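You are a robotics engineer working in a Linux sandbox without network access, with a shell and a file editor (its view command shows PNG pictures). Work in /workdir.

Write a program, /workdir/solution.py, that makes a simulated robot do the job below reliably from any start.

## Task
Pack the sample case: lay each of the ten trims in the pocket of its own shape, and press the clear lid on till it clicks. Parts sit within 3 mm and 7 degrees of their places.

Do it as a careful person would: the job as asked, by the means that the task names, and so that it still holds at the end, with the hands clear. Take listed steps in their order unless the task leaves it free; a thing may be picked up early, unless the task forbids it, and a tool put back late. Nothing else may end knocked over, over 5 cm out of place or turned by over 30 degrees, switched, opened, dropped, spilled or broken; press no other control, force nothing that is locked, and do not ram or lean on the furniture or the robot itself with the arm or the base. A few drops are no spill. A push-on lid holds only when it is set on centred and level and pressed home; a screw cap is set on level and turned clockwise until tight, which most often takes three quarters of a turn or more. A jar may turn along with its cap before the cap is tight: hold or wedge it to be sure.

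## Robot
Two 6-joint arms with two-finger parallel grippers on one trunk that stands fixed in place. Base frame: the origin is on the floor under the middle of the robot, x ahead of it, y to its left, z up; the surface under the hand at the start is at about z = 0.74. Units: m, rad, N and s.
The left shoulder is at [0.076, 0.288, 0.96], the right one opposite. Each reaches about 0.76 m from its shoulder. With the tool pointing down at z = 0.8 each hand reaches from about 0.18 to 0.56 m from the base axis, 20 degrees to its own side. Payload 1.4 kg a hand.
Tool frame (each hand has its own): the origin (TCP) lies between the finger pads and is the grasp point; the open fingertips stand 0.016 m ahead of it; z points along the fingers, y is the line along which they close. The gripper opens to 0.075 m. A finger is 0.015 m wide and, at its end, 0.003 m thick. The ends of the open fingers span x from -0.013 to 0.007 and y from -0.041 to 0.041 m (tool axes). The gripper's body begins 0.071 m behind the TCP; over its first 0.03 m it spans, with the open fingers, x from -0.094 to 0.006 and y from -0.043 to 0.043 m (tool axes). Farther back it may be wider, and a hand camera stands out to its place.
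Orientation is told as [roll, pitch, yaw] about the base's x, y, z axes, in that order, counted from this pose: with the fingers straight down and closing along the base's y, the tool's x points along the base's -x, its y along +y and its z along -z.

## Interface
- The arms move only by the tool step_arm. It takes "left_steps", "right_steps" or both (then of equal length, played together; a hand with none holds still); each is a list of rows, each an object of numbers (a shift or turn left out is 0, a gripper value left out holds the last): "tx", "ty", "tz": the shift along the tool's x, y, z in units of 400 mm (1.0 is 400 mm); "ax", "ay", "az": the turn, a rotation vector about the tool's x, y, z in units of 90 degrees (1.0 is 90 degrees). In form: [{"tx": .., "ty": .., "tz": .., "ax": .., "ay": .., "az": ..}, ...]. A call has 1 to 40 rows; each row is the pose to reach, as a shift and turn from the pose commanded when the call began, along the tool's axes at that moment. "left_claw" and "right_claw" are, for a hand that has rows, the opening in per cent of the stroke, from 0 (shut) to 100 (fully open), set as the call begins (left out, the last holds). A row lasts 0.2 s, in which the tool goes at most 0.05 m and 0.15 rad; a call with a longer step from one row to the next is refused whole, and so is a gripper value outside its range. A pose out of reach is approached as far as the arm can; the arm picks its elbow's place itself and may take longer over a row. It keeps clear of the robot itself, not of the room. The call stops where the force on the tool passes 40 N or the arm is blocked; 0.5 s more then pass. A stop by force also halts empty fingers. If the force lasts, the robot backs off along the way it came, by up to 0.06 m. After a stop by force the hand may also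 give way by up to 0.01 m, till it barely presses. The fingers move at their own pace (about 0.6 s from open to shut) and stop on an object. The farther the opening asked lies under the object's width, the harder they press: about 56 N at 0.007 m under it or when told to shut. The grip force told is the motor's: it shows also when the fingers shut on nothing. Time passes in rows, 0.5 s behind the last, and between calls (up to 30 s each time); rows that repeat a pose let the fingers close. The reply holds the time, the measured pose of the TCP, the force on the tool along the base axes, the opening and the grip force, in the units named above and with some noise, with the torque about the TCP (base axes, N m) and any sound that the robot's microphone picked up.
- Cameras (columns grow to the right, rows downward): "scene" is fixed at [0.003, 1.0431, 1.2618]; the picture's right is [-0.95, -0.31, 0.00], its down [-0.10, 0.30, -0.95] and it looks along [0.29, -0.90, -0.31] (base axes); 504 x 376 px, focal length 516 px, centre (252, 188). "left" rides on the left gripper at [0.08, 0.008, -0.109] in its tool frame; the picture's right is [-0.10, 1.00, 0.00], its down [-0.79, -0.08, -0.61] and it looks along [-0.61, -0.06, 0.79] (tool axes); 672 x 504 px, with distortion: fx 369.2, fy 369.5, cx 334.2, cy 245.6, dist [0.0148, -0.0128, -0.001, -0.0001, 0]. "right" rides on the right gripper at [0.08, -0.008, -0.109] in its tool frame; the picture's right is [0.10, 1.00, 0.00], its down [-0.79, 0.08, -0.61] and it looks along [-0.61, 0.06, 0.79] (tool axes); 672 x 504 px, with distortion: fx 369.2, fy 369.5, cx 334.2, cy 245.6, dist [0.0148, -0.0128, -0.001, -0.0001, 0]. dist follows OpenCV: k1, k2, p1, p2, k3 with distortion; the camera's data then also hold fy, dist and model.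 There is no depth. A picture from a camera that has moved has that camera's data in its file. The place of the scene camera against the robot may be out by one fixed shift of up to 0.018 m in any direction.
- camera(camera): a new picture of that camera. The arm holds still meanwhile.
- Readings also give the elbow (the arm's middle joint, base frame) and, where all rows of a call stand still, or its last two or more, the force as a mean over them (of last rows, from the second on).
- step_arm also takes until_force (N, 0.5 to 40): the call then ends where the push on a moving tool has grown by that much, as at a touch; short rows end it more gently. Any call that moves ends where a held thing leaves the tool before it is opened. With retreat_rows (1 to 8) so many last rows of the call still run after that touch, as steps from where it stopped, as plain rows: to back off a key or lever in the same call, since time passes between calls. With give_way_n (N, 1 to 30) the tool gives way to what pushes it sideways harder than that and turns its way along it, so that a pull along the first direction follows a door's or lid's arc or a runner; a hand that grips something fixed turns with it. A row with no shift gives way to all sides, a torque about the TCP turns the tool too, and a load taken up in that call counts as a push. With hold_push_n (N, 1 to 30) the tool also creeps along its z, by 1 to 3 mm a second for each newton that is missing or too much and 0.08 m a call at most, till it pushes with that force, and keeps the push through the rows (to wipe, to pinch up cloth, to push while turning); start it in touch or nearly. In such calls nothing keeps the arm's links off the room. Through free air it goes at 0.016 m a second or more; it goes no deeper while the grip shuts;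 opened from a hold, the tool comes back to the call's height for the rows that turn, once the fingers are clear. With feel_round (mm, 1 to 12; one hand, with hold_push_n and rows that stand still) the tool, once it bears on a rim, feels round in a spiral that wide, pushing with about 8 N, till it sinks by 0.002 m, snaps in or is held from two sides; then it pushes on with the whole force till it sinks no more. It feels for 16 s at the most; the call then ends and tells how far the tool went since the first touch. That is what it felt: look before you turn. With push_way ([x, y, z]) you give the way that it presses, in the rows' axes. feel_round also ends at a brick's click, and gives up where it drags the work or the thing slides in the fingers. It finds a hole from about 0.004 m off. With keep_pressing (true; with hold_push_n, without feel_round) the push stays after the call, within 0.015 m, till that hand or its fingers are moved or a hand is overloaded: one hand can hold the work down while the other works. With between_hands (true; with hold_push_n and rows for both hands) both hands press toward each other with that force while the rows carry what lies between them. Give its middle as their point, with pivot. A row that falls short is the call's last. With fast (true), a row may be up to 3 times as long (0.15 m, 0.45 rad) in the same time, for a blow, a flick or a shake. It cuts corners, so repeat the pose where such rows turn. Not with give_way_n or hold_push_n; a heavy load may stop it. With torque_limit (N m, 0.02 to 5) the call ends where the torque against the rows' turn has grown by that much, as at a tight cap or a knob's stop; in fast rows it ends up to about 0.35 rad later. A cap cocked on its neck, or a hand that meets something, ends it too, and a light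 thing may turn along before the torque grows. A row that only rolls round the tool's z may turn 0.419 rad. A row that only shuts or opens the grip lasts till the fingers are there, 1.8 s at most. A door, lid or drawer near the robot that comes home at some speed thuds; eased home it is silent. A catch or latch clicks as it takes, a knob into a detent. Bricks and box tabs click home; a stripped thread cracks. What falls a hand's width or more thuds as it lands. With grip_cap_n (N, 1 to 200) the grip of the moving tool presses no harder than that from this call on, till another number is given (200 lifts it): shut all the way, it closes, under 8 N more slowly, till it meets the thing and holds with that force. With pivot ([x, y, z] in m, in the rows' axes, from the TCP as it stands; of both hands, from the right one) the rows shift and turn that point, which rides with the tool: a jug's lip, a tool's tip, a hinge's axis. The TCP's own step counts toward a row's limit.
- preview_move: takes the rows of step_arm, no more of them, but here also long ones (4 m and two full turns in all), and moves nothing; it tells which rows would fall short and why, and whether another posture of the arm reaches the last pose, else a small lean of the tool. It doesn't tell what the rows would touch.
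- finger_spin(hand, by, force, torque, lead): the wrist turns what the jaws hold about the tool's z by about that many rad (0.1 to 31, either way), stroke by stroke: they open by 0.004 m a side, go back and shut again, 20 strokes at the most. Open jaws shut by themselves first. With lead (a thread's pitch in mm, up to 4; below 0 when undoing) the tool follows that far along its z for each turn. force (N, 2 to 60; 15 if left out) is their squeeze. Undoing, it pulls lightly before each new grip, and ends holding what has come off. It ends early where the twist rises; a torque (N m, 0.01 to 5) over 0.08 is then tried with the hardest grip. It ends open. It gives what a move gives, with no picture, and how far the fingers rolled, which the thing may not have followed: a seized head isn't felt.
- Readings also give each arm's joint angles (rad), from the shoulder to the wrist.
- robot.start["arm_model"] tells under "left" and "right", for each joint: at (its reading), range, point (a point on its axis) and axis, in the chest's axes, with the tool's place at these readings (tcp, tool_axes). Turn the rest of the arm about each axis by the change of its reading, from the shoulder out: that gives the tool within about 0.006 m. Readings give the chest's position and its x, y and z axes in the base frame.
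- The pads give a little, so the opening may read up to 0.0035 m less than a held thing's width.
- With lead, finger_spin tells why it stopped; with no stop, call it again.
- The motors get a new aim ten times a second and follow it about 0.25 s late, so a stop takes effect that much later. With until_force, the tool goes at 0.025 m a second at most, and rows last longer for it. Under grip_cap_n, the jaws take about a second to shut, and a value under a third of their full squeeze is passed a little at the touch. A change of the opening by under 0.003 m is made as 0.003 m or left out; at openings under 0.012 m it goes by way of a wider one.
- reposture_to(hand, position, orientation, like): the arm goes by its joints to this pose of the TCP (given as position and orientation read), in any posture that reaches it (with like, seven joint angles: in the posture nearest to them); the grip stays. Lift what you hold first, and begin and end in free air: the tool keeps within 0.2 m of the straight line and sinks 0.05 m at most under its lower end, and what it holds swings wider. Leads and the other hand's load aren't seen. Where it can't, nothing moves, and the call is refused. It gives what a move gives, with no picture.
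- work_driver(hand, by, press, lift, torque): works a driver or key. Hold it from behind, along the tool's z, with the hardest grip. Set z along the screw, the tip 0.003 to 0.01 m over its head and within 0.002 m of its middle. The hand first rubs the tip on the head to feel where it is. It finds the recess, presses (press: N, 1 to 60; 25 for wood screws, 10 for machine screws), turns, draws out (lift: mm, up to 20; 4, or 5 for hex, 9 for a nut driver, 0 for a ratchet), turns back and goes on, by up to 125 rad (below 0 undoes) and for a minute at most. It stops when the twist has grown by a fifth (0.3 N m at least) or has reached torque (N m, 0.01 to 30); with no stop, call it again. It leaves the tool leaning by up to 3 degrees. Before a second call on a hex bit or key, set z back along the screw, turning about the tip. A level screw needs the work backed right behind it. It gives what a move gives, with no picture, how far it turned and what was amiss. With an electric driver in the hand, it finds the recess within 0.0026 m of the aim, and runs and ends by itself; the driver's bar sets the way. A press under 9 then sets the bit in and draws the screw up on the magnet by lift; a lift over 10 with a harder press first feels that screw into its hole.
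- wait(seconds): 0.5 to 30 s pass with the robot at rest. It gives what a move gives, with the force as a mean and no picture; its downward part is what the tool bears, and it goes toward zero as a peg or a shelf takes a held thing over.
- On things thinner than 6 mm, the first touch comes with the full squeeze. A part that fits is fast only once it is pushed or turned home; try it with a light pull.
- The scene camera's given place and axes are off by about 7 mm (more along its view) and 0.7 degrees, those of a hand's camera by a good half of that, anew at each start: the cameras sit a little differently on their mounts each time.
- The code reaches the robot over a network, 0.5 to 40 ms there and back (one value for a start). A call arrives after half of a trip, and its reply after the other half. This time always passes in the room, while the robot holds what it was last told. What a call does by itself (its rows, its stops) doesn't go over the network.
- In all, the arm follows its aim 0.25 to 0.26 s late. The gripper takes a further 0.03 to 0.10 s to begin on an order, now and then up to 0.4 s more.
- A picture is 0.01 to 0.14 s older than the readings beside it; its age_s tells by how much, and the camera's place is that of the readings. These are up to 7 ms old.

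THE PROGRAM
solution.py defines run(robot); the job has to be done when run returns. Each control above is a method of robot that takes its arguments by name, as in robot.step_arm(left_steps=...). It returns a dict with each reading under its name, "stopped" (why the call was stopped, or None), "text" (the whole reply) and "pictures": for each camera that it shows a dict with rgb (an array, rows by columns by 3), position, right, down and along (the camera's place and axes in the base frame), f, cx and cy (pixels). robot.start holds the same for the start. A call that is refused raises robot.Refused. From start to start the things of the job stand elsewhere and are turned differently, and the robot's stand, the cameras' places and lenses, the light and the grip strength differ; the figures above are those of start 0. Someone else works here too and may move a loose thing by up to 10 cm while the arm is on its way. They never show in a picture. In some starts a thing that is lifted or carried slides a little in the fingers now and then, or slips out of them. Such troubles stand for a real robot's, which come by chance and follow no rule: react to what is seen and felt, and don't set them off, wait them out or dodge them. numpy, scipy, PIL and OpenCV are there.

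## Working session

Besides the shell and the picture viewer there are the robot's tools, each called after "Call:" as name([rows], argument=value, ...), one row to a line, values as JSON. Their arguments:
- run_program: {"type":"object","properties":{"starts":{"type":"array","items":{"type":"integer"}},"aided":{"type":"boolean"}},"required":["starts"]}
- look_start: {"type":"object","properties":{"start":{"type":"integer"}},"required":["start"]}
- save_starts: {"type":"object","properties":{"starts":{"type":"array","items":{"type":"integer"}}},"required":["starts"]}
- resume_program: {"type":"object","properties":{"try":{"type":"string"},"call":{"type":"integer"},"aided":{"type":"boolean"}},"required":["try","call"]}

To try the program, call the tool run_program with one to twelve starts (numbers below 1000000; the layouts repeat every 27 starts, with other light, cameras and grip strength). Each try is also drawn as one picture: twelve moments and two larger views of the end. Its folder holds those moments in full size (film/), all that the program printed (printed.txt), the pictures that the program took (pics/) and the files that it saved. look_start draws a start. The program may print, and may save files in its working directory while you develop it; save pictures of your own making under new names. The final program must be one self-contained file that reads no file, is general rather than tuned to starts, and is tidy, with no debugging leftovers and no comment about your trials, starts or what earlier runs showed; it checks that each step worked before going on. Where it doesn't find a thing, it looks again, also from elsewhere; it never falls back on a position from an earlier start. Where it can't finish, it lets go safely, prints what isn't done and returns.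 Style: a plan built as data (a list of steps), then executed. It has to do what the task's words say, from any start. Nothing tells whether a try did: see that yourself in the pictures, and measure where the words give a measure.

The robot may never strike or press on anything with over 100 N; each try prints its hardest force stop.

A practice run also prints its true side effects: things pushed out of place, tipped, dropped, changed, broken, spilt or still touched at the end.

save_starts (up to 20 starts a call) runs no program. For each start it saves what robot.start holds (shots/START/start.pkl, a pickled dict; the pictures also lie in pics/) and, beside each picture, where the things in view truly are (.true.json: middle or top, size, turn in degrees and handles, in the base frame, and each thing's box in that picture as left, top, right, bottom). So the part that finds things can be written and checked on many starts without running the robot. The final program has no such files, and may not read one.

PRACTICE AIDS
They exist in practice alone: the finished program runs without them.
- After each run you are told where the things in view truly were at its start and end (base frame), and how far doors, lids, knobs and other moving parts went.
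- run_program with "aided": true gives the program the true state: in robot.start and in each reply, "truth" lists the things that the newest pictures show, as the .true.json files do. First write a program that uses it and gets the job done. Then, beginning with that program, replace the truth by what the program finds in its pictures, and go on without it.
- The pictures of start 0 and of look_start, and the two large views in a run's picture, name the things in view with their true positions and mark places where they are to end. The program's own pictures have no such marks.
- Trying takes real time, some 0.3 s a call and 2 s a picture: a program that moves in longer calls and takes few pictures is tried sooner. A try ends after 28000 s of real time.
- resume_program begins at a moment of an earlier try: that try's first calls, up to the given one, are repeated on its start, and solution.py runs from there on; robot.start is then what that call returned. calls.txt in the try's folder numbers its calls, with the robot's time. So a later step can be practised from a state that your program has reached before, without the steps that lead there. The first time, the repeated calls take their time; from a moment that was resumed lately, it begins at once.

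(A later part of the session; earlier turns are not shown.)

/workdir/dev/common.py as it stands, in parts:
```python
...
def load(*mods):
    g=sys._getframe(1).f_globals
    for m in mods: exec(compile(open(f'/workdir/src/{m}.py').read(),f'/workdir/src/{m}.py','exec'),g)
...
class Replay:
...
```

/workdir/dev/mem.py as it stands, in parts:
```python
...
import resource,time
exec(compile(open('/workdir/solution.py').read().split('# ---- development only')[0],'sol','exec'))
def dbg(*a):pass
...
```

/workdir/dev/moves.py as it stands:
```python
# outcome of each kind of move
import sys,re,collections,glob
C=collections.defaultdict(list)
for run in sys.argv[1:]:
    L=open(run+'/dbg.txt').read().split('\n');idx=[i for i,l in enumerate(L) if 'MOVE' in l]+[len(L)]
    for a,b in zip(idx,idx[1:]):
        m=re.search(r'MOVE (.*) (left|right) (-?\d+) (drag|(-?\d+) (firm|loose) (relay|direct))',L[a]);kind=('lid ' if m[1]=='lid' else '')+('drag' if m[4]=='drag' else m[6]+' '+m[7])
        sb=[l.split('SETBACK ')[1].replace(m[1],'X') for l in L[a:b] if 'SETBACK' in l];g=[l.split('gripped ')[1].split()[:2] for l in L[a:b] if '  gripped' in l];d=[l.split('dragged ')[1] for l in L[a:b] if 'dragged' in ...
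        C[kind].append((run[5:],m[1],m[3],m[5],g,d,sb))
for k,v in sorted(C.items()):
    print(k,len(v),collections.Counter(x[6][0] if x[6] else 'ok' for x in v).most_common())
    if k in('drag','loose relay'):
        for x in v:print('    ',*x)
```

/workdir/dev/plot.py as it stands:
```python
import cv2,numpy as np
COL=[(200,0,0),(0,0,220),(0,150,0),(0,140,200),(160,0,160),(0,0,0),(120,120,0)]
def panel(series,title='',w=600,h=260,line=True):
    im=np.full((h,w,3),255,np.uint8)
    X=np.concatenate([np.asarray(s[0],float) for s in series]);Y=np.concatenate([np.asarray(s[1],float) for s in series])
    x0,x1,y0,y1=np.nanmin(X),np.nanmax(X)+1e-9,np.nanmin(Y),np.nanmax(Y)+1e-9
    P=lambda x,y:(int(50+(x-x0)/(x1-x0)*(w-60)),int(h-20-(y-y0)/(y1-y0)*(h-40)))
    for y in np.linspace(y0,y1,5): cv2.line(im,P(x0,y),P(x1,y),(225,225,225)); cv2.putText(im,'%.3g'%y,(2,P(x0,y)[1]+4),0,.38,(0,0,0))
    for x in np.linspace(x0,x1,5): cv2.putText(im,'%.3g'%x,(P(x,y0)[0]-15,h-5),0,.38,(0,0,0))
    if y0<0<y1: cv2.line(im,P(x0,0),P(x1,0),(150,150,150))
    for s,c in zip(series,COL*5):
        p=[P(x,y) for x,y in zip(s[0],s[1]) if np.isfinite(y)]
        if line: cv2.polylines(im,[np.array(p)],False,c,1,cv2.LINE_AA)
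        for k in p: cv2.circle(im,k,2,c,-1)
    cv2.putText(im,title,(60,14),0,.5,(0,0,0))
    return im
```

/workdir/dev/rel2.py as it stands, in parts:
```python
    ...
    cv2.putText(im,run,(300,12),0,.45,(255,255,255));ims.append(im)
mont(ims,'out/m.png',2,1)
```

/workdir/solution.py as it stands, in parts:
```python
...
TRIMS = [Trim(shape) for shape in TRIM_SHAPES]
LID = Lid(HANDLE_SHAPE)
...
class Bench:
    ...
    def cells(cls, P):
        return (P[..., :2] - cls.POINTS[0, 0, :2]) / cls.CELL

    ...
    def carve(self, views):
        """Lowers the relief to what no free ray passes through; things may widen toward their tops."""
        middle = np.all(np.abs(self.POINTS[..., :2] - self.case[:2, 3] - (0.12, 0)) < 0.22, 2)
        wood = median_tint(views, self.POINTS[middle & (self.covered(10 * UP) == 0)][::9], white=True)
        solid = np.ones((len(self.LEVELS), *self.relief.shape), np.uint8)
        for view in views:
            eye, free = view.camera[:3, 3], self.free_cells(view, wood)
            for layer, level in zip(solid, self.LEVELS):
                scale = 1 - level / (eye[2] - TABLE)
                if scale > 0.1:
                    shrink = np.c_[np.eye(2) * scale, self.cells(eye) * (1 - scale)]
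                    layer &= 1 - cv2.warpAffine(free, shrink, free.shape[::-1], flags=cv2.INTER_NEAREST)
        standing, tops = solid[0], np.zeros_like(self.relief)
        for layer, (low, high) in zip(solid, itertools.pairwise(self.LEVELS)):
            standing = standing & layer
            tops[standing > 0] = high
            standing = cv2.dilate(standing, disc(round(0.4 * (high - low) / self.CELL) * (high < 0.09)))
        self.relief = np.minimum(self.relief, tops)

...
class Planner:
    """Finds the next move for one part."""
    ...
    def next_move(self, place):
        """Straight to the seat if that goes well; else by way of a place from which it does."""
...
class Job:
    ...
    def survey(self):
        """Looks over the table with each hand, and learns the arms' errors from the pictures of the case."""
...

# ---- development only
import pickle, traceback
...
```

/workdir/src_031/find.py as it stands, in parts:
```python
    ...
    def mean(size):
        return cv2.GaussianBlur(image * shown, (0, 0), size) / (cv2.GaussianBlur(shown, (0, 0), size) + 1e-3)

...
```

Call:
run_program(starts=[0,1,11,24,43])

```text
start 0: the program ran to its end; ended at 640 s after 340 calls; force stops 0; side effects: none; picture: runs/032_start0/film.png
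truly, at the start (base frame, m): sample case middle [0.33, -0.01, 0.75], turned -90.0 degrees; strap buckle middle [0.515, 0.177, 0.746], turned 119.0 degrees; round ring middle [0.385, -0.207, 0.745], turned 162.0 degrees; wedge cord lock middle [0.29, -0.184, 0.746], turned 99.0 degrees; strap slider middle [0.602, 0.2, 0.745], turned -86.0 degrees; triangle ring middle [0.314, -0.24, 0.745], turned -133.0 degrees; oval cord lock middle [0.587, 0.124, 0.746], turned 111.0 degrees; strap hook middle [0.495, -0.252, 0.745], turned 153.0 degrees; half-round ring middle [0.634, -0.012, 0.745], turned -41.0 degrees; ladder lock middle [0.616, -0.229, 0.745], turned -61.0 degrees; bell cord end middle [0.219, 0.065, 0.747], turned -86.0 degrees; sample case lid middle [0.484, -0.016, 0.764], turned -90.0 degrees; drum hood middle [0.285, -0.337, 0.75], turned -90.0 degrees; baffle ring middle [0.38, -0.36, 0.749], turned -90.0 degrees; separator drum middle [0.471, -0.358, 0.776], turned -140.0 degrees; blue toggle button middle [0.324, 0.301, 0.759], turned -90.0 degrees
truly, at the end (base frame, m): sample case middle [0.33, -0.01, 0.75], turned -90.0 degrees; strap buckle middle [0.515, 0.177, 0.746], turned 119.0 degrees; round ring middle [0.385, -0.207, 0.745], turned 162.0 degrees; wedge cord lock middle [0.29, -0.184, 0.746], turned 99.0 degrees; strap slider middle [0.602, 0.2, 0.745], turned -86.0 degrees; triangle ring middle [0.314, -0.24, 0.745], turned -133.0 degrees; oval cord lock middle [0.587, 0.124, 0.746], turned 111.0 degrees; strap hook middle [0.495, -0.252, 0.745], turned 153.0 degrees; half-round ring middle [0.634, -0.012, 0.745], turned -41.0 degrees; ladder lock middle [0.616, -0.229, 0.745], turned -61.0 degrees; bell cord end middle [0.219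, 0.065, 0.747], turned -86.0 degrees; sample case lid middle [0.484, -0.016, 0.764], turned -90.0 degrees; toggle spring middle [0.28, 0.436, 0.753], turned -90.0 degrees; spring holder middle [0.28, 0.49, 0.744], turned -90.0 degrees; green toggle button middle [0.276, 0.349, 0.759], turned -90.0 degrees; yellow toggle button middle [0.324, 0.349, 0.759], turned -90.0 degrees

start 1: the program ran to its end; ended at 646 s after 340 calls; force stops 0; side effects: none; picture: runs/032_start1/film.png
truly, at the start (base frame, m): sample case middle [0.377, 0.015, 0.75], turned -91.0 degrees; strap buckle middle [0.504, 0.153, 0.746], turned -158.0 degrees; round ring middle [0.321, -0.2, 0.745], turned -160.0 degrees; wedge cord lock middle [0.466, -0.182, 0.746], turned 111.0 degrees; strap slider middle [0.488, -0.002, 0.745], turned -109.0 degrees; triangle ring middle [0.251, -0.181, 0.745], turned 138.0 degrees; oval cord lock middle [0.245, 0.142, 0.746], turned 122.0 degrees; strap hook middle [0.514, -0.102, 0.745], turned -114.0 degrees; half-round ring middle [0.644, 0.193, 0.745], turned -92.0 degrees; ladder lock middle [0.683, -0.275, 0.745], turned -7.0 degrees; bell cord end middle [0.569, 0.261, 0.747], turned -81.0 degrees; sample case lid middle [0.706, -0.069, 0.764], turned 62.0 degrees; toggle spring middle [0.33, 0.436, 0.753], turned -90.0 degrees; toggle spring middle [0.33, 0.472, 0.753], turned -90.0 degrees; green toggle button middle [0.326, 0.349, 0.759], turned -90.0 degrees; toggle spring middle [0.33, 0.508, 0.753], turned -90.0 degrees
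truly, at the end (base frame, m): sample case middle [0.377, 0.015, 0.75], turned -91.0 degrees; strap buckle middle [0.504, 0.153, 0.746], turned -158.0 degrees; round ring middle [0.321, -0.2, 0.745], turned -160.0 degrees; wedge cord lock middle [0.466, -0.182, 0.746], turned 111.0 degrees; strap slider middle [0.488, -0.002, 0.745], turned -109.0 degrees; triangle ring middle [0.251, -0.181, 0.745], turned 138.0 degrees; oval cord lock middle [0.245, 0.142, 0.746], turned 122.0 degrees; strap hook middle [0.514, -0.102, 0.745], turned -114.0 degrees; half-round ring middle [0.644, 0.193, 0.745], turned -92.0 degrees; ladder lock middle [0.683, -0.275, 0.745], turned -7.0 degrees; bell cord end middle [0.569, 0.261, 0.747], turned -81.0 degrees; sample case lid middle [0.706, -0.069, 0.764], turned 62.0 degrees; toggle spring middle [0.33, 0.508, 0.753], turned -90.0 degrees; toggle spring middle [0.33, 0.472, 0.753], turned -90.0 degrees; toggle spring middle [0.33, 0.544, 0.753], turned -90.0 degrees; toggle spring middle [0.33, 0.436, 0.753], turned -90.0 degrees

start 11: the program ran to its end; ended at 646 s after 340 calls; force stops 0; side effects: none; picture: runs/032_start11/film.png
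truly, at the start (base frame, m): sample case middle [0.419, -0.008, 0.75], turned -89.0 degrees; strap buckle middle [0.554, 0.209, 0.746], turned 141.0 degrees; round ring middle [0.547, -0.255, 0.745], turned -117.0 degrees; wedge cord lock middle [0.42, -0.185, 0.746], turned -156.0 degrees; strap slider middle [0.709, 0.067, 0.745], turned 95.0 degrees; triangle ring middle [0.358, -0.2, 0.745], turned -74.0 degrees; oval cord lock middle [0.512, 0.327, 0.746], turned 109.0 degrees; strap hook middle [0.61, -0.21, 0.745], turned 152.0 degrees; half-round ring middle [0.346, 0.21, 0.745], turned -86.0 degrees; ladder lock middle [0.732, -0.222, 0.745], turned -24.0 degrees; bell cord end middle [0.754, 0.084, 0.747], turned 64.0 degrees; sample case lid middle [0.588, -0.014, 0.764], turned -87.0 degrees; drum hood middle [0.385, -0.337, 0.75], turned -90.0 degrees; baffle ring middle [0.48, -0.36, 0.749], turned -90.0 degrees; red toggle button middle [0.376, 0.301, 0.759], turned -90.0 degrees; blue toggle button middle [0.424, 0.301, 0.759], turned -90.0 degrees
truly, at the end (base frame, m): sample case middle [0.419, -0.008, 0.75], turned -89.0 degrees; strap buckle middle [0.554, 0.209, 0.746], turned 141.0 degrees; round ring middle [0.547, -0.255, 0.745], turned -117.0 degrees; wedge cord lock middle [0.42, -0.185, 0.746], turned -156.0 degrees; strap slider middle [0.709, 0.067, 0.745], turned 95.0 degrees; triangle ring middle [0.358, -0.2, 0.745], turned -74.0 degrees; oval cord lock middle [0.512, 0.327, 0.746], turned 109.0 degrees; strap hook middle [0.61, -0.21, 0.745], turned 152.0 degrees; half-round ring middle [0.346, 0.21, 0.745], turned -86.0 degrees; ladder lock middle [0.732, -0.222, 0.745], turned -24.0 degrees; bell cord end middle [0.754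, 0.084, 0.747], turned 64.0 degrees; sample case lid middle [0.588, -0.014, 0.764], turned -87.0 degrees; separator drum middle [0.571, -0.358, 0.776], turned -140.0 degrees; toggle spring middle [0.38, 0.436, 0.753], turned -90.0 degrees; baffle ring middle [0.48, -0.36, 0.749], turned -90.0 degrees; spring holder middle [0.38, 0.49, 0.744], turned -90.0 degrees

start 24: the program ran to its end; ended at 650 s after 340 calls; force stops 0; side effects: none; picture: runs/032_start24/film.png
truly, at the start (base frame, m): sample case middle [0.406, 0.109, 0.75], turned -85.0 degrees; strap buckle middle [0.414, 0.291, 0.746], turned 67.0 degrees; round ring middle [0.256, 0.14, 0.745], turned 139.0 degrees; wedge cord lock middle [0.491, -0.093, 0.746], turned 110.0 degrees; strap slider middle [0.699, 0.303, 0.745], turned 121.0 degrees; triangle ring middle [0.279, -0.016, 0.745], turned 33.0 degrees; oval cord lock middle [0.398, 0.369, 0.746], turned 69.0 degrees; strap hook middle [0.713, -0.008, 0.745], turned -17.0 degrees; half-round ring middle [0.509, 0.381, 0.745], turned 25.0 degrees; ladder lock middle [0.562, -0.098, 0.745], turned 61.0 degrees; bell cord end middle [0.347, 0.312, 0.747], turned 168.0 degrees; sample case lid middle [0.702, 0.167, 0.764], turned 13.0 degrees; drum hood middle [0.335, -0.187, 0.75], turned -90.0 degrees; blue toggle button middle [0.374, 0.451, 0.759], turned -90.0 degrees; red toggle button middle [0.326, 0.451, 0.759], turned -90.0 degrees; floor disc middle [0.302, -0.273, 0.745], turned -90.0 degrees
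truly, at the end (base frame, m): sample case middle [0.406, 0.109, 0.75], turned -85.0 degrees; strap buckle middle [0.414, 0.291, 0.746], turned 67.0 degrees; round ring middle [0.256, 0.14, 0.745], turned 139.0 degrees; wedge cord lock middle [0.491, -0.093, 0.746], turned 110.0 degrees; strap slider middle [0.699, 0.303, 0.745], turned 121.0 degrees; triangle ring middle [0.279, -0.016, 0.745], turned 33.0 degrees; oval cord lock middle [0.398, 0.369, 0.746], turned 69.0 degrees; strap hook middle [0.713, -0.008, 0.745], turned -17.0 degrees; half-round ring middle [0.509, 0.381, 0.745], turned 25.0 degrees; ladder lock middle [0.562, -0.098, 0.745], turned 61.0 degrees; bell cord end middle [0.347, 0.312, 0.747], turned 168.0 degrees; sample case lid middle [0.702, 0.167, 0.764], turned 13.0 degrees; separator drum middle [0.521, -0.208, 0.776], turned -140.0 degrees; baffle ring middle [0.43, -0.21, 0.749], turned -90.0 degrees; green toggle button middle [0.326, 0.499, 0.759], turned -90.0 degrees; red toggle button middle [0.326, 0.451, 0.759], turned -90.0 degrees

start 43: the program ran to its end; ended at 642 s after 340 calls; force stops 0; side effects: none; picture: runs/032_start43/film.png
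truly, at the start (base frame, m): sample case middle [0.314, 0.172, 0.75], turned -93.0 degrees; strap buckle middle [0.545, 0.342, 0.746], turned 24.0 degrees; round ring middle [0.215, -0.043, 0.745], turned 95.0 degrees; wedge cord lock middle [0.421, -0.103, 0.746], turned 114.0 degrees; strap slider middle [0.635, -0.038, 0.745], turned -19.0 degrees; triangle ring middle [0.327, -0.015, 0.745], turned 131.0 degrees; oval cord lock middle [0.621, 0.174, 0.746], turned 24.0 degrees; strap hook middle [0.485, -0.082, 0.745], turned 100.0 degrees; half-round ring middle [0.473, 0.349, 0.745], turned 159.0 degrees; ladder lock middle [0.699, -0.015, 0.745], turned -111.0 degrees; bell cord end middle [0.41, 0.36, 0.747], turned -106.0 degrees; sample case lid middle [0.506, 0.133, 0.764], turned -90.0 degrees; small thumb nut middle [0.258, -0.415, 0.747], turned -90.0 degrees; separator base middle [0.395, -0.405, 0.779], turned -90.0 degrees; rotor middle [0.258, -0.351, 0.747], turned -70.0 degrees; battery middle [0.375, -0.57, 0.765], turned -90.0 degrees
truly, at the end (base frame, m): sample case middle [0.314, 0.172, 0.75], turned -93.0 degrees; strap buckle middle [0.545, 0.342, 0.746], turned 24.0 degrees; round ring middle [0.215, -0.043, 0.745], turned 95.0 degrees; wedge cord lock middle [0.421, -0.103, 0.746], turned 114.0 degrees; strap slider middle [0.635, -0.038, 0.745], turned -19.0 degrees; triangle ring middle [0.327, -0.015, 0.745], turned 131.0 degrees; oval cord lock middle [0.621, 0.174, 0.746], turned 24.0 degrees; strap hook middle [0.485, -0.082, 0.745], turned 100.0 degrees; half-round ring middle [0.473, 0.349, 0.745], turned 159.0 degrees; ladder lock middle [0.699, -0.015, 0.745], turned -111.0 degrees; bell cord end middle [0.41, 0.36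, 0.747], turned -106.0 degrees; sample case lid middle [0.506, 0.133, 0.764], turned -90.0 degrees; green toggle button middle [0.276, 0.499, 0.759], turned -90.0 degrees; separator drum middle [0.471, -0.208, 0.776], turned -140.0 degrees; red toggle button middle [0.276, 0.451, 0.759], turned -90.0 degrees; yellow toggle button middle [0.324, 0.499, 0.759], turned -90.0 degrees
```

```bash
cd /workdir; export PYTHONPATH=$PYTHONPATH:dev; cat > dev/land2.py <<'E'
from common import *
import collections
D=collections.defaultdict(list);Q=collections.defaultdict(list)
for run in glob.glob('runs/%s_start*'%sys.argv[1]):
    log,notes=pickle.load(open(run+'/log.pkl','rb'));N=[n[3] for n in notes if n[0]=='landing']
    for i in range(0,len(N),5):
        s=N[i:i+5];far=s[0]['goal'][0,3]>.52
        D[far,s[0]['scheme']].append([n['miss']*1e3 for n in s]);Q[far,s[0]['scheme']].append([(n['q']-n['end'])*1e3 for n in s])
for k in sorted(D):
    M=np.array(D[k]);q=np.array(Q[k]);ok=(np.abs(M[...,2])<1.1*np.array([1,1,1.2,1.5,2]))&(np.linalg.norm(M,axis=2)<2.5*np.array([1,1,1.2,1.5,2]))
    print(k,len(M),'rms z',np.sqrt((M[...,2]**2).mean(0)).round(1),'xy',np.sqrt((M[...,:2]**2).sum(2).mean(0)).round(1),'done by',np.maximum.accumulate(ok[:,1:],1).mean(0).round(2),'dq last',np.sqrt((q[:,-2:]**2).mean((0,1))).round(1),'step',np.sqrt((np.diff(q[:,1:],axis=1)**2).mean((0,1))).round(1))
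E
python dev/land2.py 032
```

```text
(np.False_, 'A') 10 rms z [1.2 1.  0.8 0.8 0.7] xy [1.6 1.  0.7 0.6 0.9] done by [0.7 1.  1.  1. ] dq last [1.7 3.7 6.9 5.6 2.8 2.4] step [2.2 4.7 8.3 7.4 4.  3.6]
(np.False_, 'B') 10 rms z [1.2 0.7 0.9 1.  0.8] xy [1.8 1.  1.1 1.1 1. ] done by [0.9 1.  1.  1. ] dq last [1.3 3.5 5.5 5.3 1.8 2.6] step [2.4 6.2 9.8 8.2 4.1 4.2]
(np.False_, 'C') 10 rms z [2.1 1.3 0.7 0.8 0.8] xy [1.7 1.  0.9 0.8 0.6] done by [0.7 0.9 1.  1. ] dq last [1.2 2.1 4.  3.6 2.3 2.2] step [1.8 3.4 6.4 6.1 3.4 3.1]
(np.False_, 'D') 10 rms z [1.6 0.9 1.2 1.1 1.3] xy [1.8 1.5 1.5 1.5 1.7] done by [0.8 0.8 1.  1. ] dq last [2.1 3.5 7.7 6.9 2.4 3.9] step [1.3 4.1 6.3 5.3 2.1 2.5]
(np.True_, 'A') 20 rms z [5.3 4.1 2.5 3.4 3.5] xy [2.2 1.6 1.  1.4 1.2] done by [0.55 0.75 0.9  0.95] dq last [1.1 5.5 6.8 5.6 2.2 2.5] step [ 1.7  5.7 10.6  8.3  3.4  3.7]
(np.True_, 'B') 20 rms z [6.9 5.6 1.4 2.6 2.4] xy [2.6 1.5 0.9 1.5 1.5] done by [0.75 0.9  0.9  0.9 ] dq last [ 1.3  6.1 11.   9.   3.   2.6] step [ 1.8 12.  18.5 14.9  3.9  5.7]
(np.True_, 'C') 20 rms z [2.6 2.3 1.8 1.8 1.2] xy [2.1 1.3 1.  1.  0.9] done by [0.65 0.75 0.85 0.9 ] dq last [0.9 3.2 7.1 6.1 2.6 2.4] step [ 1.5  5.2 10.   8.8  2.9  3.3]
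(np.True_, 'D') 20 rms z [2.  1.9 3.8 2.5 2.4] xy [1.9 1.8 2.1 2.3 2.3] done by [0.3  0.4  0.55 0.9 ] dq last [2.6 6.7 9.3 5.8 4.  4.1] step [1.4 4.9 9.4 7.9 3.3 2.2]
```

```bash
cd /workdir; export PYTHONPATH=$PYTHONPATH:dev; dev/build.sh; python dev/why.py 031_start32 round | cut -c1-170; grep -n "round ring" runs/031_start32/dbg.txt | cut -c1-150 | head -20; grep -n "PLINTH\|JOINT_LOW\|JOINT_HIGH\|LEAST_BEND\|FORE_ANGLE" src/geom.py | head; python dev/why.py 031_start42 bell | cut -c1-170
```

```text
built
left 0.012016201197509221
right 0.007864937203587972
[ 0.197 -0.195  0.74 ]
separator leaflet [0.689, -0.505, 0.873] [0.42, 0.193, 0.265]
toggle leaflet [0.679, 0.54, 0.873] [0.42, 0.193, 0.265]
(np.int64(0), 'left', 0, 90, False, np.False_, [], np.float64(-0.132))
(np.int64(0), 'left', 0, 90, False, np.False_, [], np.float64(-0.132))
(np.int64(0), 'left', 46, 105, False, np.False_, [], np.float64(-0.108))
(np.int64(0), 'left', 51, 105, False, np.False_, [], np.float64(-0.103))
(np.int64(0), 'left', -12, 105, False, np.False_, [], np.float64(-0.104))
(np.int64(0), 'right', -24, 75, False, np.True_, [], np.float64(-0.145))
(np.int64(0), 'right', -24, 90, False, np.True_, [], np.float64(-0.128))
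(np.int64(0), 'left', -24, 105, False, np.False_, [], np.float64(-0.099))
(np.int64(0), 'right', -24, 105, False, np.False_, [], np.float64(-0.099))
(np.int64(0), 'right', -24, 90, False, np.True_, [], np.float64(-0.128))
(np.int64(0), 'right', -36, 90, False, np.False_, [], np.float64(-0.127))
(np.int64(0), 'right', -36, 90, False, np.True_, [], np.float64(-0.127))
(np.int64(0), 'left', 20, None, False, np.False_, [], np.float64(-0.101))
(np.int64(0), 'left', 20, None, False, np.False_, [], np.float64(-0.084))
None
8:116s c91 p26 found half-round ring 0.8933 [0.4111 0.1933 0.7398] 93 0.0004
9:116s c91 p26 found round ring 0.8854 [0.1966 -0.1954 0.7396] 7 0.0029
16:116s c91 p26 FAILED lay the round ring in its pocket the round ring cannot be reached
18:162s c102 p28 found round ring 0.8103 [0.1965 -0.1942 0.7399] 7 0.0004
98:342s c229 p54 MOVE half-round ring left 0 90 firm direct 0.0002
99:350s c234 p55   refit half-round ring 0.93 0.93 1 [-1.3 -3.1 0 -0.5 -1.2 -2.4]
101:354s c237 p56   refit half-round ring 0.94 0.94 1 [-0.3 0.9 -0.2 -1.7 -0.2 0.5]
121:390s c267 p62   seated half-round ring 1 1 1 [-1.4 0.5 0.5 -1.4 11.1 5.1] True
235:686s c474 p102   seated half-round ring 6 0.96 1 [-1.2 0.5 0.3 0.4 0.8 7.2] True
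251:723s c500 p106 FAILED lay the round ring in its pocket the round ring cannot be reached
264:794s c530 p112   seated half-round ring 6 0.94 1 [-1.2 0.5 0.3 0.5 -0.1 7] True
270:800s c533 p113 found round ring 0.7306 [0.1958 -0.1943 0.7398] 7 0.0009
271:800s c533 p113 FAILED lay the round ring in its pocket the round ring cannot be reached
284:865s c561 p119   seated half-round ring 6 0.93 1 [-1.2 0.5 0.3 0.3 -0.4 6.5] True
290:873s c567 p121 found round ring 0.8054 [0.1968 -0.1939 0.7398] 0 0.0005
291:873s c567 p121 MOVE round ring right -24 90 firm direct 3.0737
292:891s c570 p122   refit round ring 0.98 0.98 1 [-0.2 0.7 -0.1 -0.2 -0.2 6.3]
294:896s c573 p123   refit round ring 0.78 0.55 1 [0.5 0.1 -0.3 0.3 -0.9 -25.6]
317:934s c603 p129   seated round ring 1 0.83 1 [0.3 -1.3 2 -9.5 8.1 0] True
329:982s c628 p134   seated half-round ring 5 0.95 1 [-1.2 0.5 0.3 1.6 -1.2 8.8] True
104:FORE, FORE_ANGLE = math.hypot(FORE_X, FORE_Z), math.atan2(FORE_X, FORE_Z)
105:LEAST_BEND = 0.22
106:PLINTH = np.array([0.16, 0.86])     # how far ahead and how high the robot's stand reaches
107:JOINT_LOW = np.array([-2.5, -1.536, -1.536, -3.107, -1.536, -2.059])
108:JOINT_HIGH = np.array([2.5, 2.059, 0.8, -0.035, 1.536, 2.059])
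150:    elbow = bend - FORE_ANGLE
152:    if np.any(q < JOINT_LOW + margin) or np.any(q > JOINT_HIGH - margin):
left 1.771330962630134e-05
right -0.00986225194538265
[0.717 0.391 0.74 ]
toggle leaflet [0.729, 0.64, 0.873] [0.42, 0.193, 0.265]
(np.int64(4), 'left', 56, None, True, np.True_, [[0.644, 0.412, 0.853], [0.656, 0.413, 0.846]], np.float64(0.468))
(np.int64(5), 'left', 56, None, True, np.True_, [[0.644, 0.414, 0.853], [0.656, 0.416, 0.846]], np.float64(0.47))
(np.int64(5), 'left', 56, None, True, np.True_, [[0.643, 0.416, 0.853], [0.655, 0.418, 0.846]], np.float64(0.472))
(np.int64(5), 'left', 56, None, True, np.True_, [[0.641, 0.416, 0.853], [0.653, 0.418, 0.846]], np.float64(0.473))
(np.int64(8), 'left', 51, None, True, np.True_, [[0.664, 0.417, 0.85], [0.611, 0.418, 0.837]], np.float64(0.471))
(np.int64(8), 'left', 51, None, True, np.True_, [[0.664, 0.414, 0.85], [0.611, 0.416, 0.837]], np.float64(0.469))
(np.int64(9), 'left', 51, None, True, np.True_, [[0.663, 0.419, 0.85], [0.612, 0.414, 0.822]], np.float64(0.473))
(np.int64(9), 'left', 46, None, True, np.True_, [[0.616, 0.415, 0.83], [0.607, 0.421, 0.853]], np.float64(0.474))
(np.int64(9), 'left', 51, None, True, np.True_, [[0.664, 0.411, 0.83], [0.661, 0.419, 0.85]], np.float64(0.473))
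(np.int64(15), 'left', 46, None, True, np.True_, [[0.662, 0.414, 0.863], [0.611, 0.416, 0.853]], np.float64(0.469))
(np.int64(15), 'left', 46, None, True, np.True_, [[0.661, 0.419, 0.863], [0.618, 0.415, 0.83]], np.float64(0.473))
(np.int64(17), 'left', 46, None, True, np.True_, [[0.663, 0.416, 0.863], [0.62, 0.413, 0.83]], np.float64(0.472))
(np.int64(20), 'left', 56, None, True, np.True_, [[0.612, 0.417, 0.824], [0.611, 0.418, 0.84]], np.float64(0.481))
(np.int64(23), 'left', 40, None, True, np.True_, [[0.61, 0.415, 0.855], [0.624, 0.417, 0.839]], np.float64(0.475))
None
```

```bash
cd /workdir; cat src/geom.py | sed -n 1,170p
```

```text
import contextlib
import copy
import functools
import itertools
import math
import time
from dataclasses import dataclass

import cv2
import numpy as np
from scipy.spatial.transform import Rotation

# ---------------------------------------------------------------- geometry

DOWN = np.diag([-1.0, 1.0, -1.0])
UP = np.array([0.0, 0.0, 1.0])


def rot(v):
    return cv2.Rodrigues(np.asarray(v, float).reshape(3, 1))[0]


def rotvec(R):
    return Rotation.from_matrix(R).as_rotvec()


def rx(a):
    c, s = math.cos(a), math.sin(a)
    return np.array([[1, 0, 0], [0, c, -s], [0, s, c]])


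def ry(a):
    c, s = math.cos(a), math.sin(a)
    return np.array([[c, 0, s], [0, 1, 0], [-s, 0, c]])


def rz(a):
    c, s = math.cos(a), math.sin(a)
    return np.array([[c, -s, 0], [s, c, 0], [0, 0, 1]])


def pose(R=None, p=(0, 0, 0)):
    T = np.eye(4)
    if R is not None:
        T[:3, :3] = R
    T[:3, 3] = p
    return T


def shift(x=0.0, y=0.0, z=0.0):
    return pose(None, (x, y, z))


def inv(T):
    return pose(T[:3, :3].T, -T[:3, :3].T @ T[:3, 3])


def apply(T, P):
    return np.asarray(P) @ T[:3, :3].T + T[:3, 3]


def twist(v):
    """Pose from a shift and a rotation vector."""
    return pose(rot(v[3:6]), v[:3])


def untwist(T):
    return np.r_[T[:3, 3], rotvec(T[:3, :3])]


def wrap(a):
    return (a + math.pi) % (2 * math.pi) - math.pi


def yaw_of(T):
    return math.atan2(T[1, 0], T[0, 0])


def tilt_of(T):
    return math.acos(min(1.0, abs(T[2, 2])))


def flat(x, y, z, yaw):
    return pose(rz(yaw), (x, y, z))


def levelled(T, z):
    return flat(T[0, 3], T[1, 3], z, yaw_of(T))


def apart(A, B, radius):
    """The most by which points within a radius differ between two poses."""
    step = untwist(inv(A) @ B)
    return np.linalg.norm(step[:3]) + radius * np.linalg.norm(step[3:])


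# -------------------------------------------------------------- kinematics
# Joint vector: base turn, shoulder, elbow, wrist pitch, wrist swing, roll;
# all zero with the upper arm upright, the forearm level and the tool down.

SIDE = {"left": 1.0, "right": -1.0}
BASE_X, BASE_Y, SHOULDER_R, SHOULDER_Z = 0.06, 0.3, 0.02, 0.96
UPPER, FORE_X, FORE_Z, WRIST, HAND_X, HAND_Z = 0.264, 0.245, 0.06, 0.074, 0.044, 0.1663
FORE, FORE_ANGLE = math.hypot(FORE_X, FORE_Z), math.atan2(FORE_X, FORE_Z)
LEAST_BEND = 0.22
PLINTH = np.array([0.16, 0.86])     # how far ahead and how high the robot's stand reaches
JOINT_LOW = np.array([-2.5, -1.536, -1.536, -3.107, -1.536, -2.059])
JOINT_HIGH = np.array([2.5, 2.059, 0.8, -0.035, 1.536, 2.059])


def joints_from_reading(side, angles):
    q, s, h = angles, SIDE[side], math.pi / 2
    return np.array([-s * q[0], q[1], q[3] - h, q[4] - h, s * (q[5] - h), s * q[6]])


def chain(side, q):
    """Tool pose, and a point on each joint's axis with that axis."""
    R1 = rz(q[0])
    p1 = np.array([BASE_X, BASE_Y * SIDE[side], SHOULDER_Z])
    p2 = p1 + R1[:, 0] * SHOULDER_R
    p3 = p2 + (R1 @ ry(q[1]))[:, 2] * UPPER
    p4 = p3 + R1 @ ry(q[1] + q[2]) @ (FORE_X, 0, FORE_Z)
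    R4 = R1 @ ry(q[1] + q[2] + q[3])
    p5 = p4 - R4[:, 2] * WRIST
    R5 = R4 @ rx(q[4])
    R = R5 @ rz(q[5]) @ DOWN
    axes = np.array([R1[:, 2], R1[:, 1], R1[:, 1], R1[:, 1], R4[:, 0], R5[:, 2]])
    return pose(R, p5 + R @ (HAND_X, 0, HAND_Z)), np.array([p1, p2, p3, p4, p5, p5]), axes


def forward(side, q):
    return chain(side, q)[0]


def inverse(side, T, margin=0.0):
    """Joints for a tool pose, or None where it is out of reach."""
    w = T[:3, 3] - T[:3, :3] @ (HAND_X, 0, HAND_Z) - (BASE_X, BASE_Y * SIDE[side], SHOULDER_Z)
    turn = math.atan2(w[1], w[0])
    M = rz(-turn) @ T[:3, :3] @ DOWN
    pitch = math.atan2(M[0, 2], M[2, 2])
    swing = -math.asin(max(-1.0, min(1.0, M[1, 2])))
    roll = math.atan2(M[1, 0], M[1, 1])
    r = math.hypot(w[0], w[1]) - SHOULDER_R + WRIST * math.sin(pitch)
    z = w[2] + WRIST * math.cos(pitch)
    c = (r * r + z * z - UPPER ** 2 - FORE ** 2) / (2 * UPPER * FORE)
    if abs(c) > 1:
        return None
    bend = math.acos(c)
    shoulder = math.atan2(r, z) - math.atan2(FORE * math.sin(bend), UPPER + FORE * math.cos(bend))
    elbow = bend - FORE_ANGLE
    q = np.array([turn, shoulder, elbow, pitch - shoulder - elbow, swing, roll])
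    if np.any(q < JOINT_LOW + margin) or np.any(q > JOINT_HIGH - margin):
        return None
    return q


def tool_pose(x, y, z, yaw=0.0, lean=0.0):
    """Fingers down, turned by yaw, and leaning forward about their closing line."""
    return pose(rz(yaw) @ ry(-lean) @ DOWN, (x, y, z))


def read_pose(reply, side):
    R = Rotation.from_euler("xyz", reply[side + "_orientation"]).as_matrix() @ DOWN
    return pose(R, reply[side + "_position"])


def camera_pose(picture):
    R = np.array([picture["right"], picture["down"], picture["along"]], float).T
    u, _, vt = np.linalg.svd(R)
    return pose(u @ vt, picture["position"])
```

```bash
cd /workdir; export PYTHONPATH=$PYTHONPATH:dev; cat > dev/t14.py <<'E'
from common import *
src=open('/workdir/solution.py').read().split('# ---- development only')[0]
src=src.replace("        self.relief = np.minimum(self.relief, tops)","        self.relief0=self.relief.copy();self.solid=solid\n        self.relief = np.minimum(self.relief, tops)")
exec(compile(src,'sol','exec'))
def dbg(*a):pass
def keep(*a,**k):pass
r=Replay('031_start42',100);r.log=r.log[:110]
j=Job(r)
try:j.survey()
except Done:pass
b=j.bench;st=np.cumprod(b.solid,0);up=np.minimum(b.relief0,np.array(b.LEVELS+(0.3,))[st.sum(0)]).astype(np.float32)
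pickle.dump((b.relief,up),open('out/rel42.pkl','wb'))
ims=[cv2.applyColorMap((np.clip(x/.2,0,1)*255).astype(np.uint8),cv2.COLORMAP_JET)[::-1] for x in (b.relief,up)]
for im in ims:
    u,v=b.cells(np.array([.716,.391]));im2=np.ascontiguousarray(im);cv2.circle(im2,(int(u),im.shape[0]-1-int(v)),5,(255,255,255),-1);im[:]=im2
cv2.imwrite('out/m.png',np.hstack(ims))
part=TRIMS[-1];b.packed={p:p.seats[0] for p in TRIMS if p is not part};b.loose={LID:b.loose[LID],part:b.loose[part]}
for rel in (b.relief,up):
    b.relief=rel;m=Planner(b,j.arms.values(),part).next_move(b.loose[part]);print(m and (m.hold.arm.side,m.hold.lean,m.cost,m.hold.grip is None))
E
python dev/t14.py
```

```text
None
('left', np.float64(0.8901179185171081), np.float64(2.3033830466858776), True)
```

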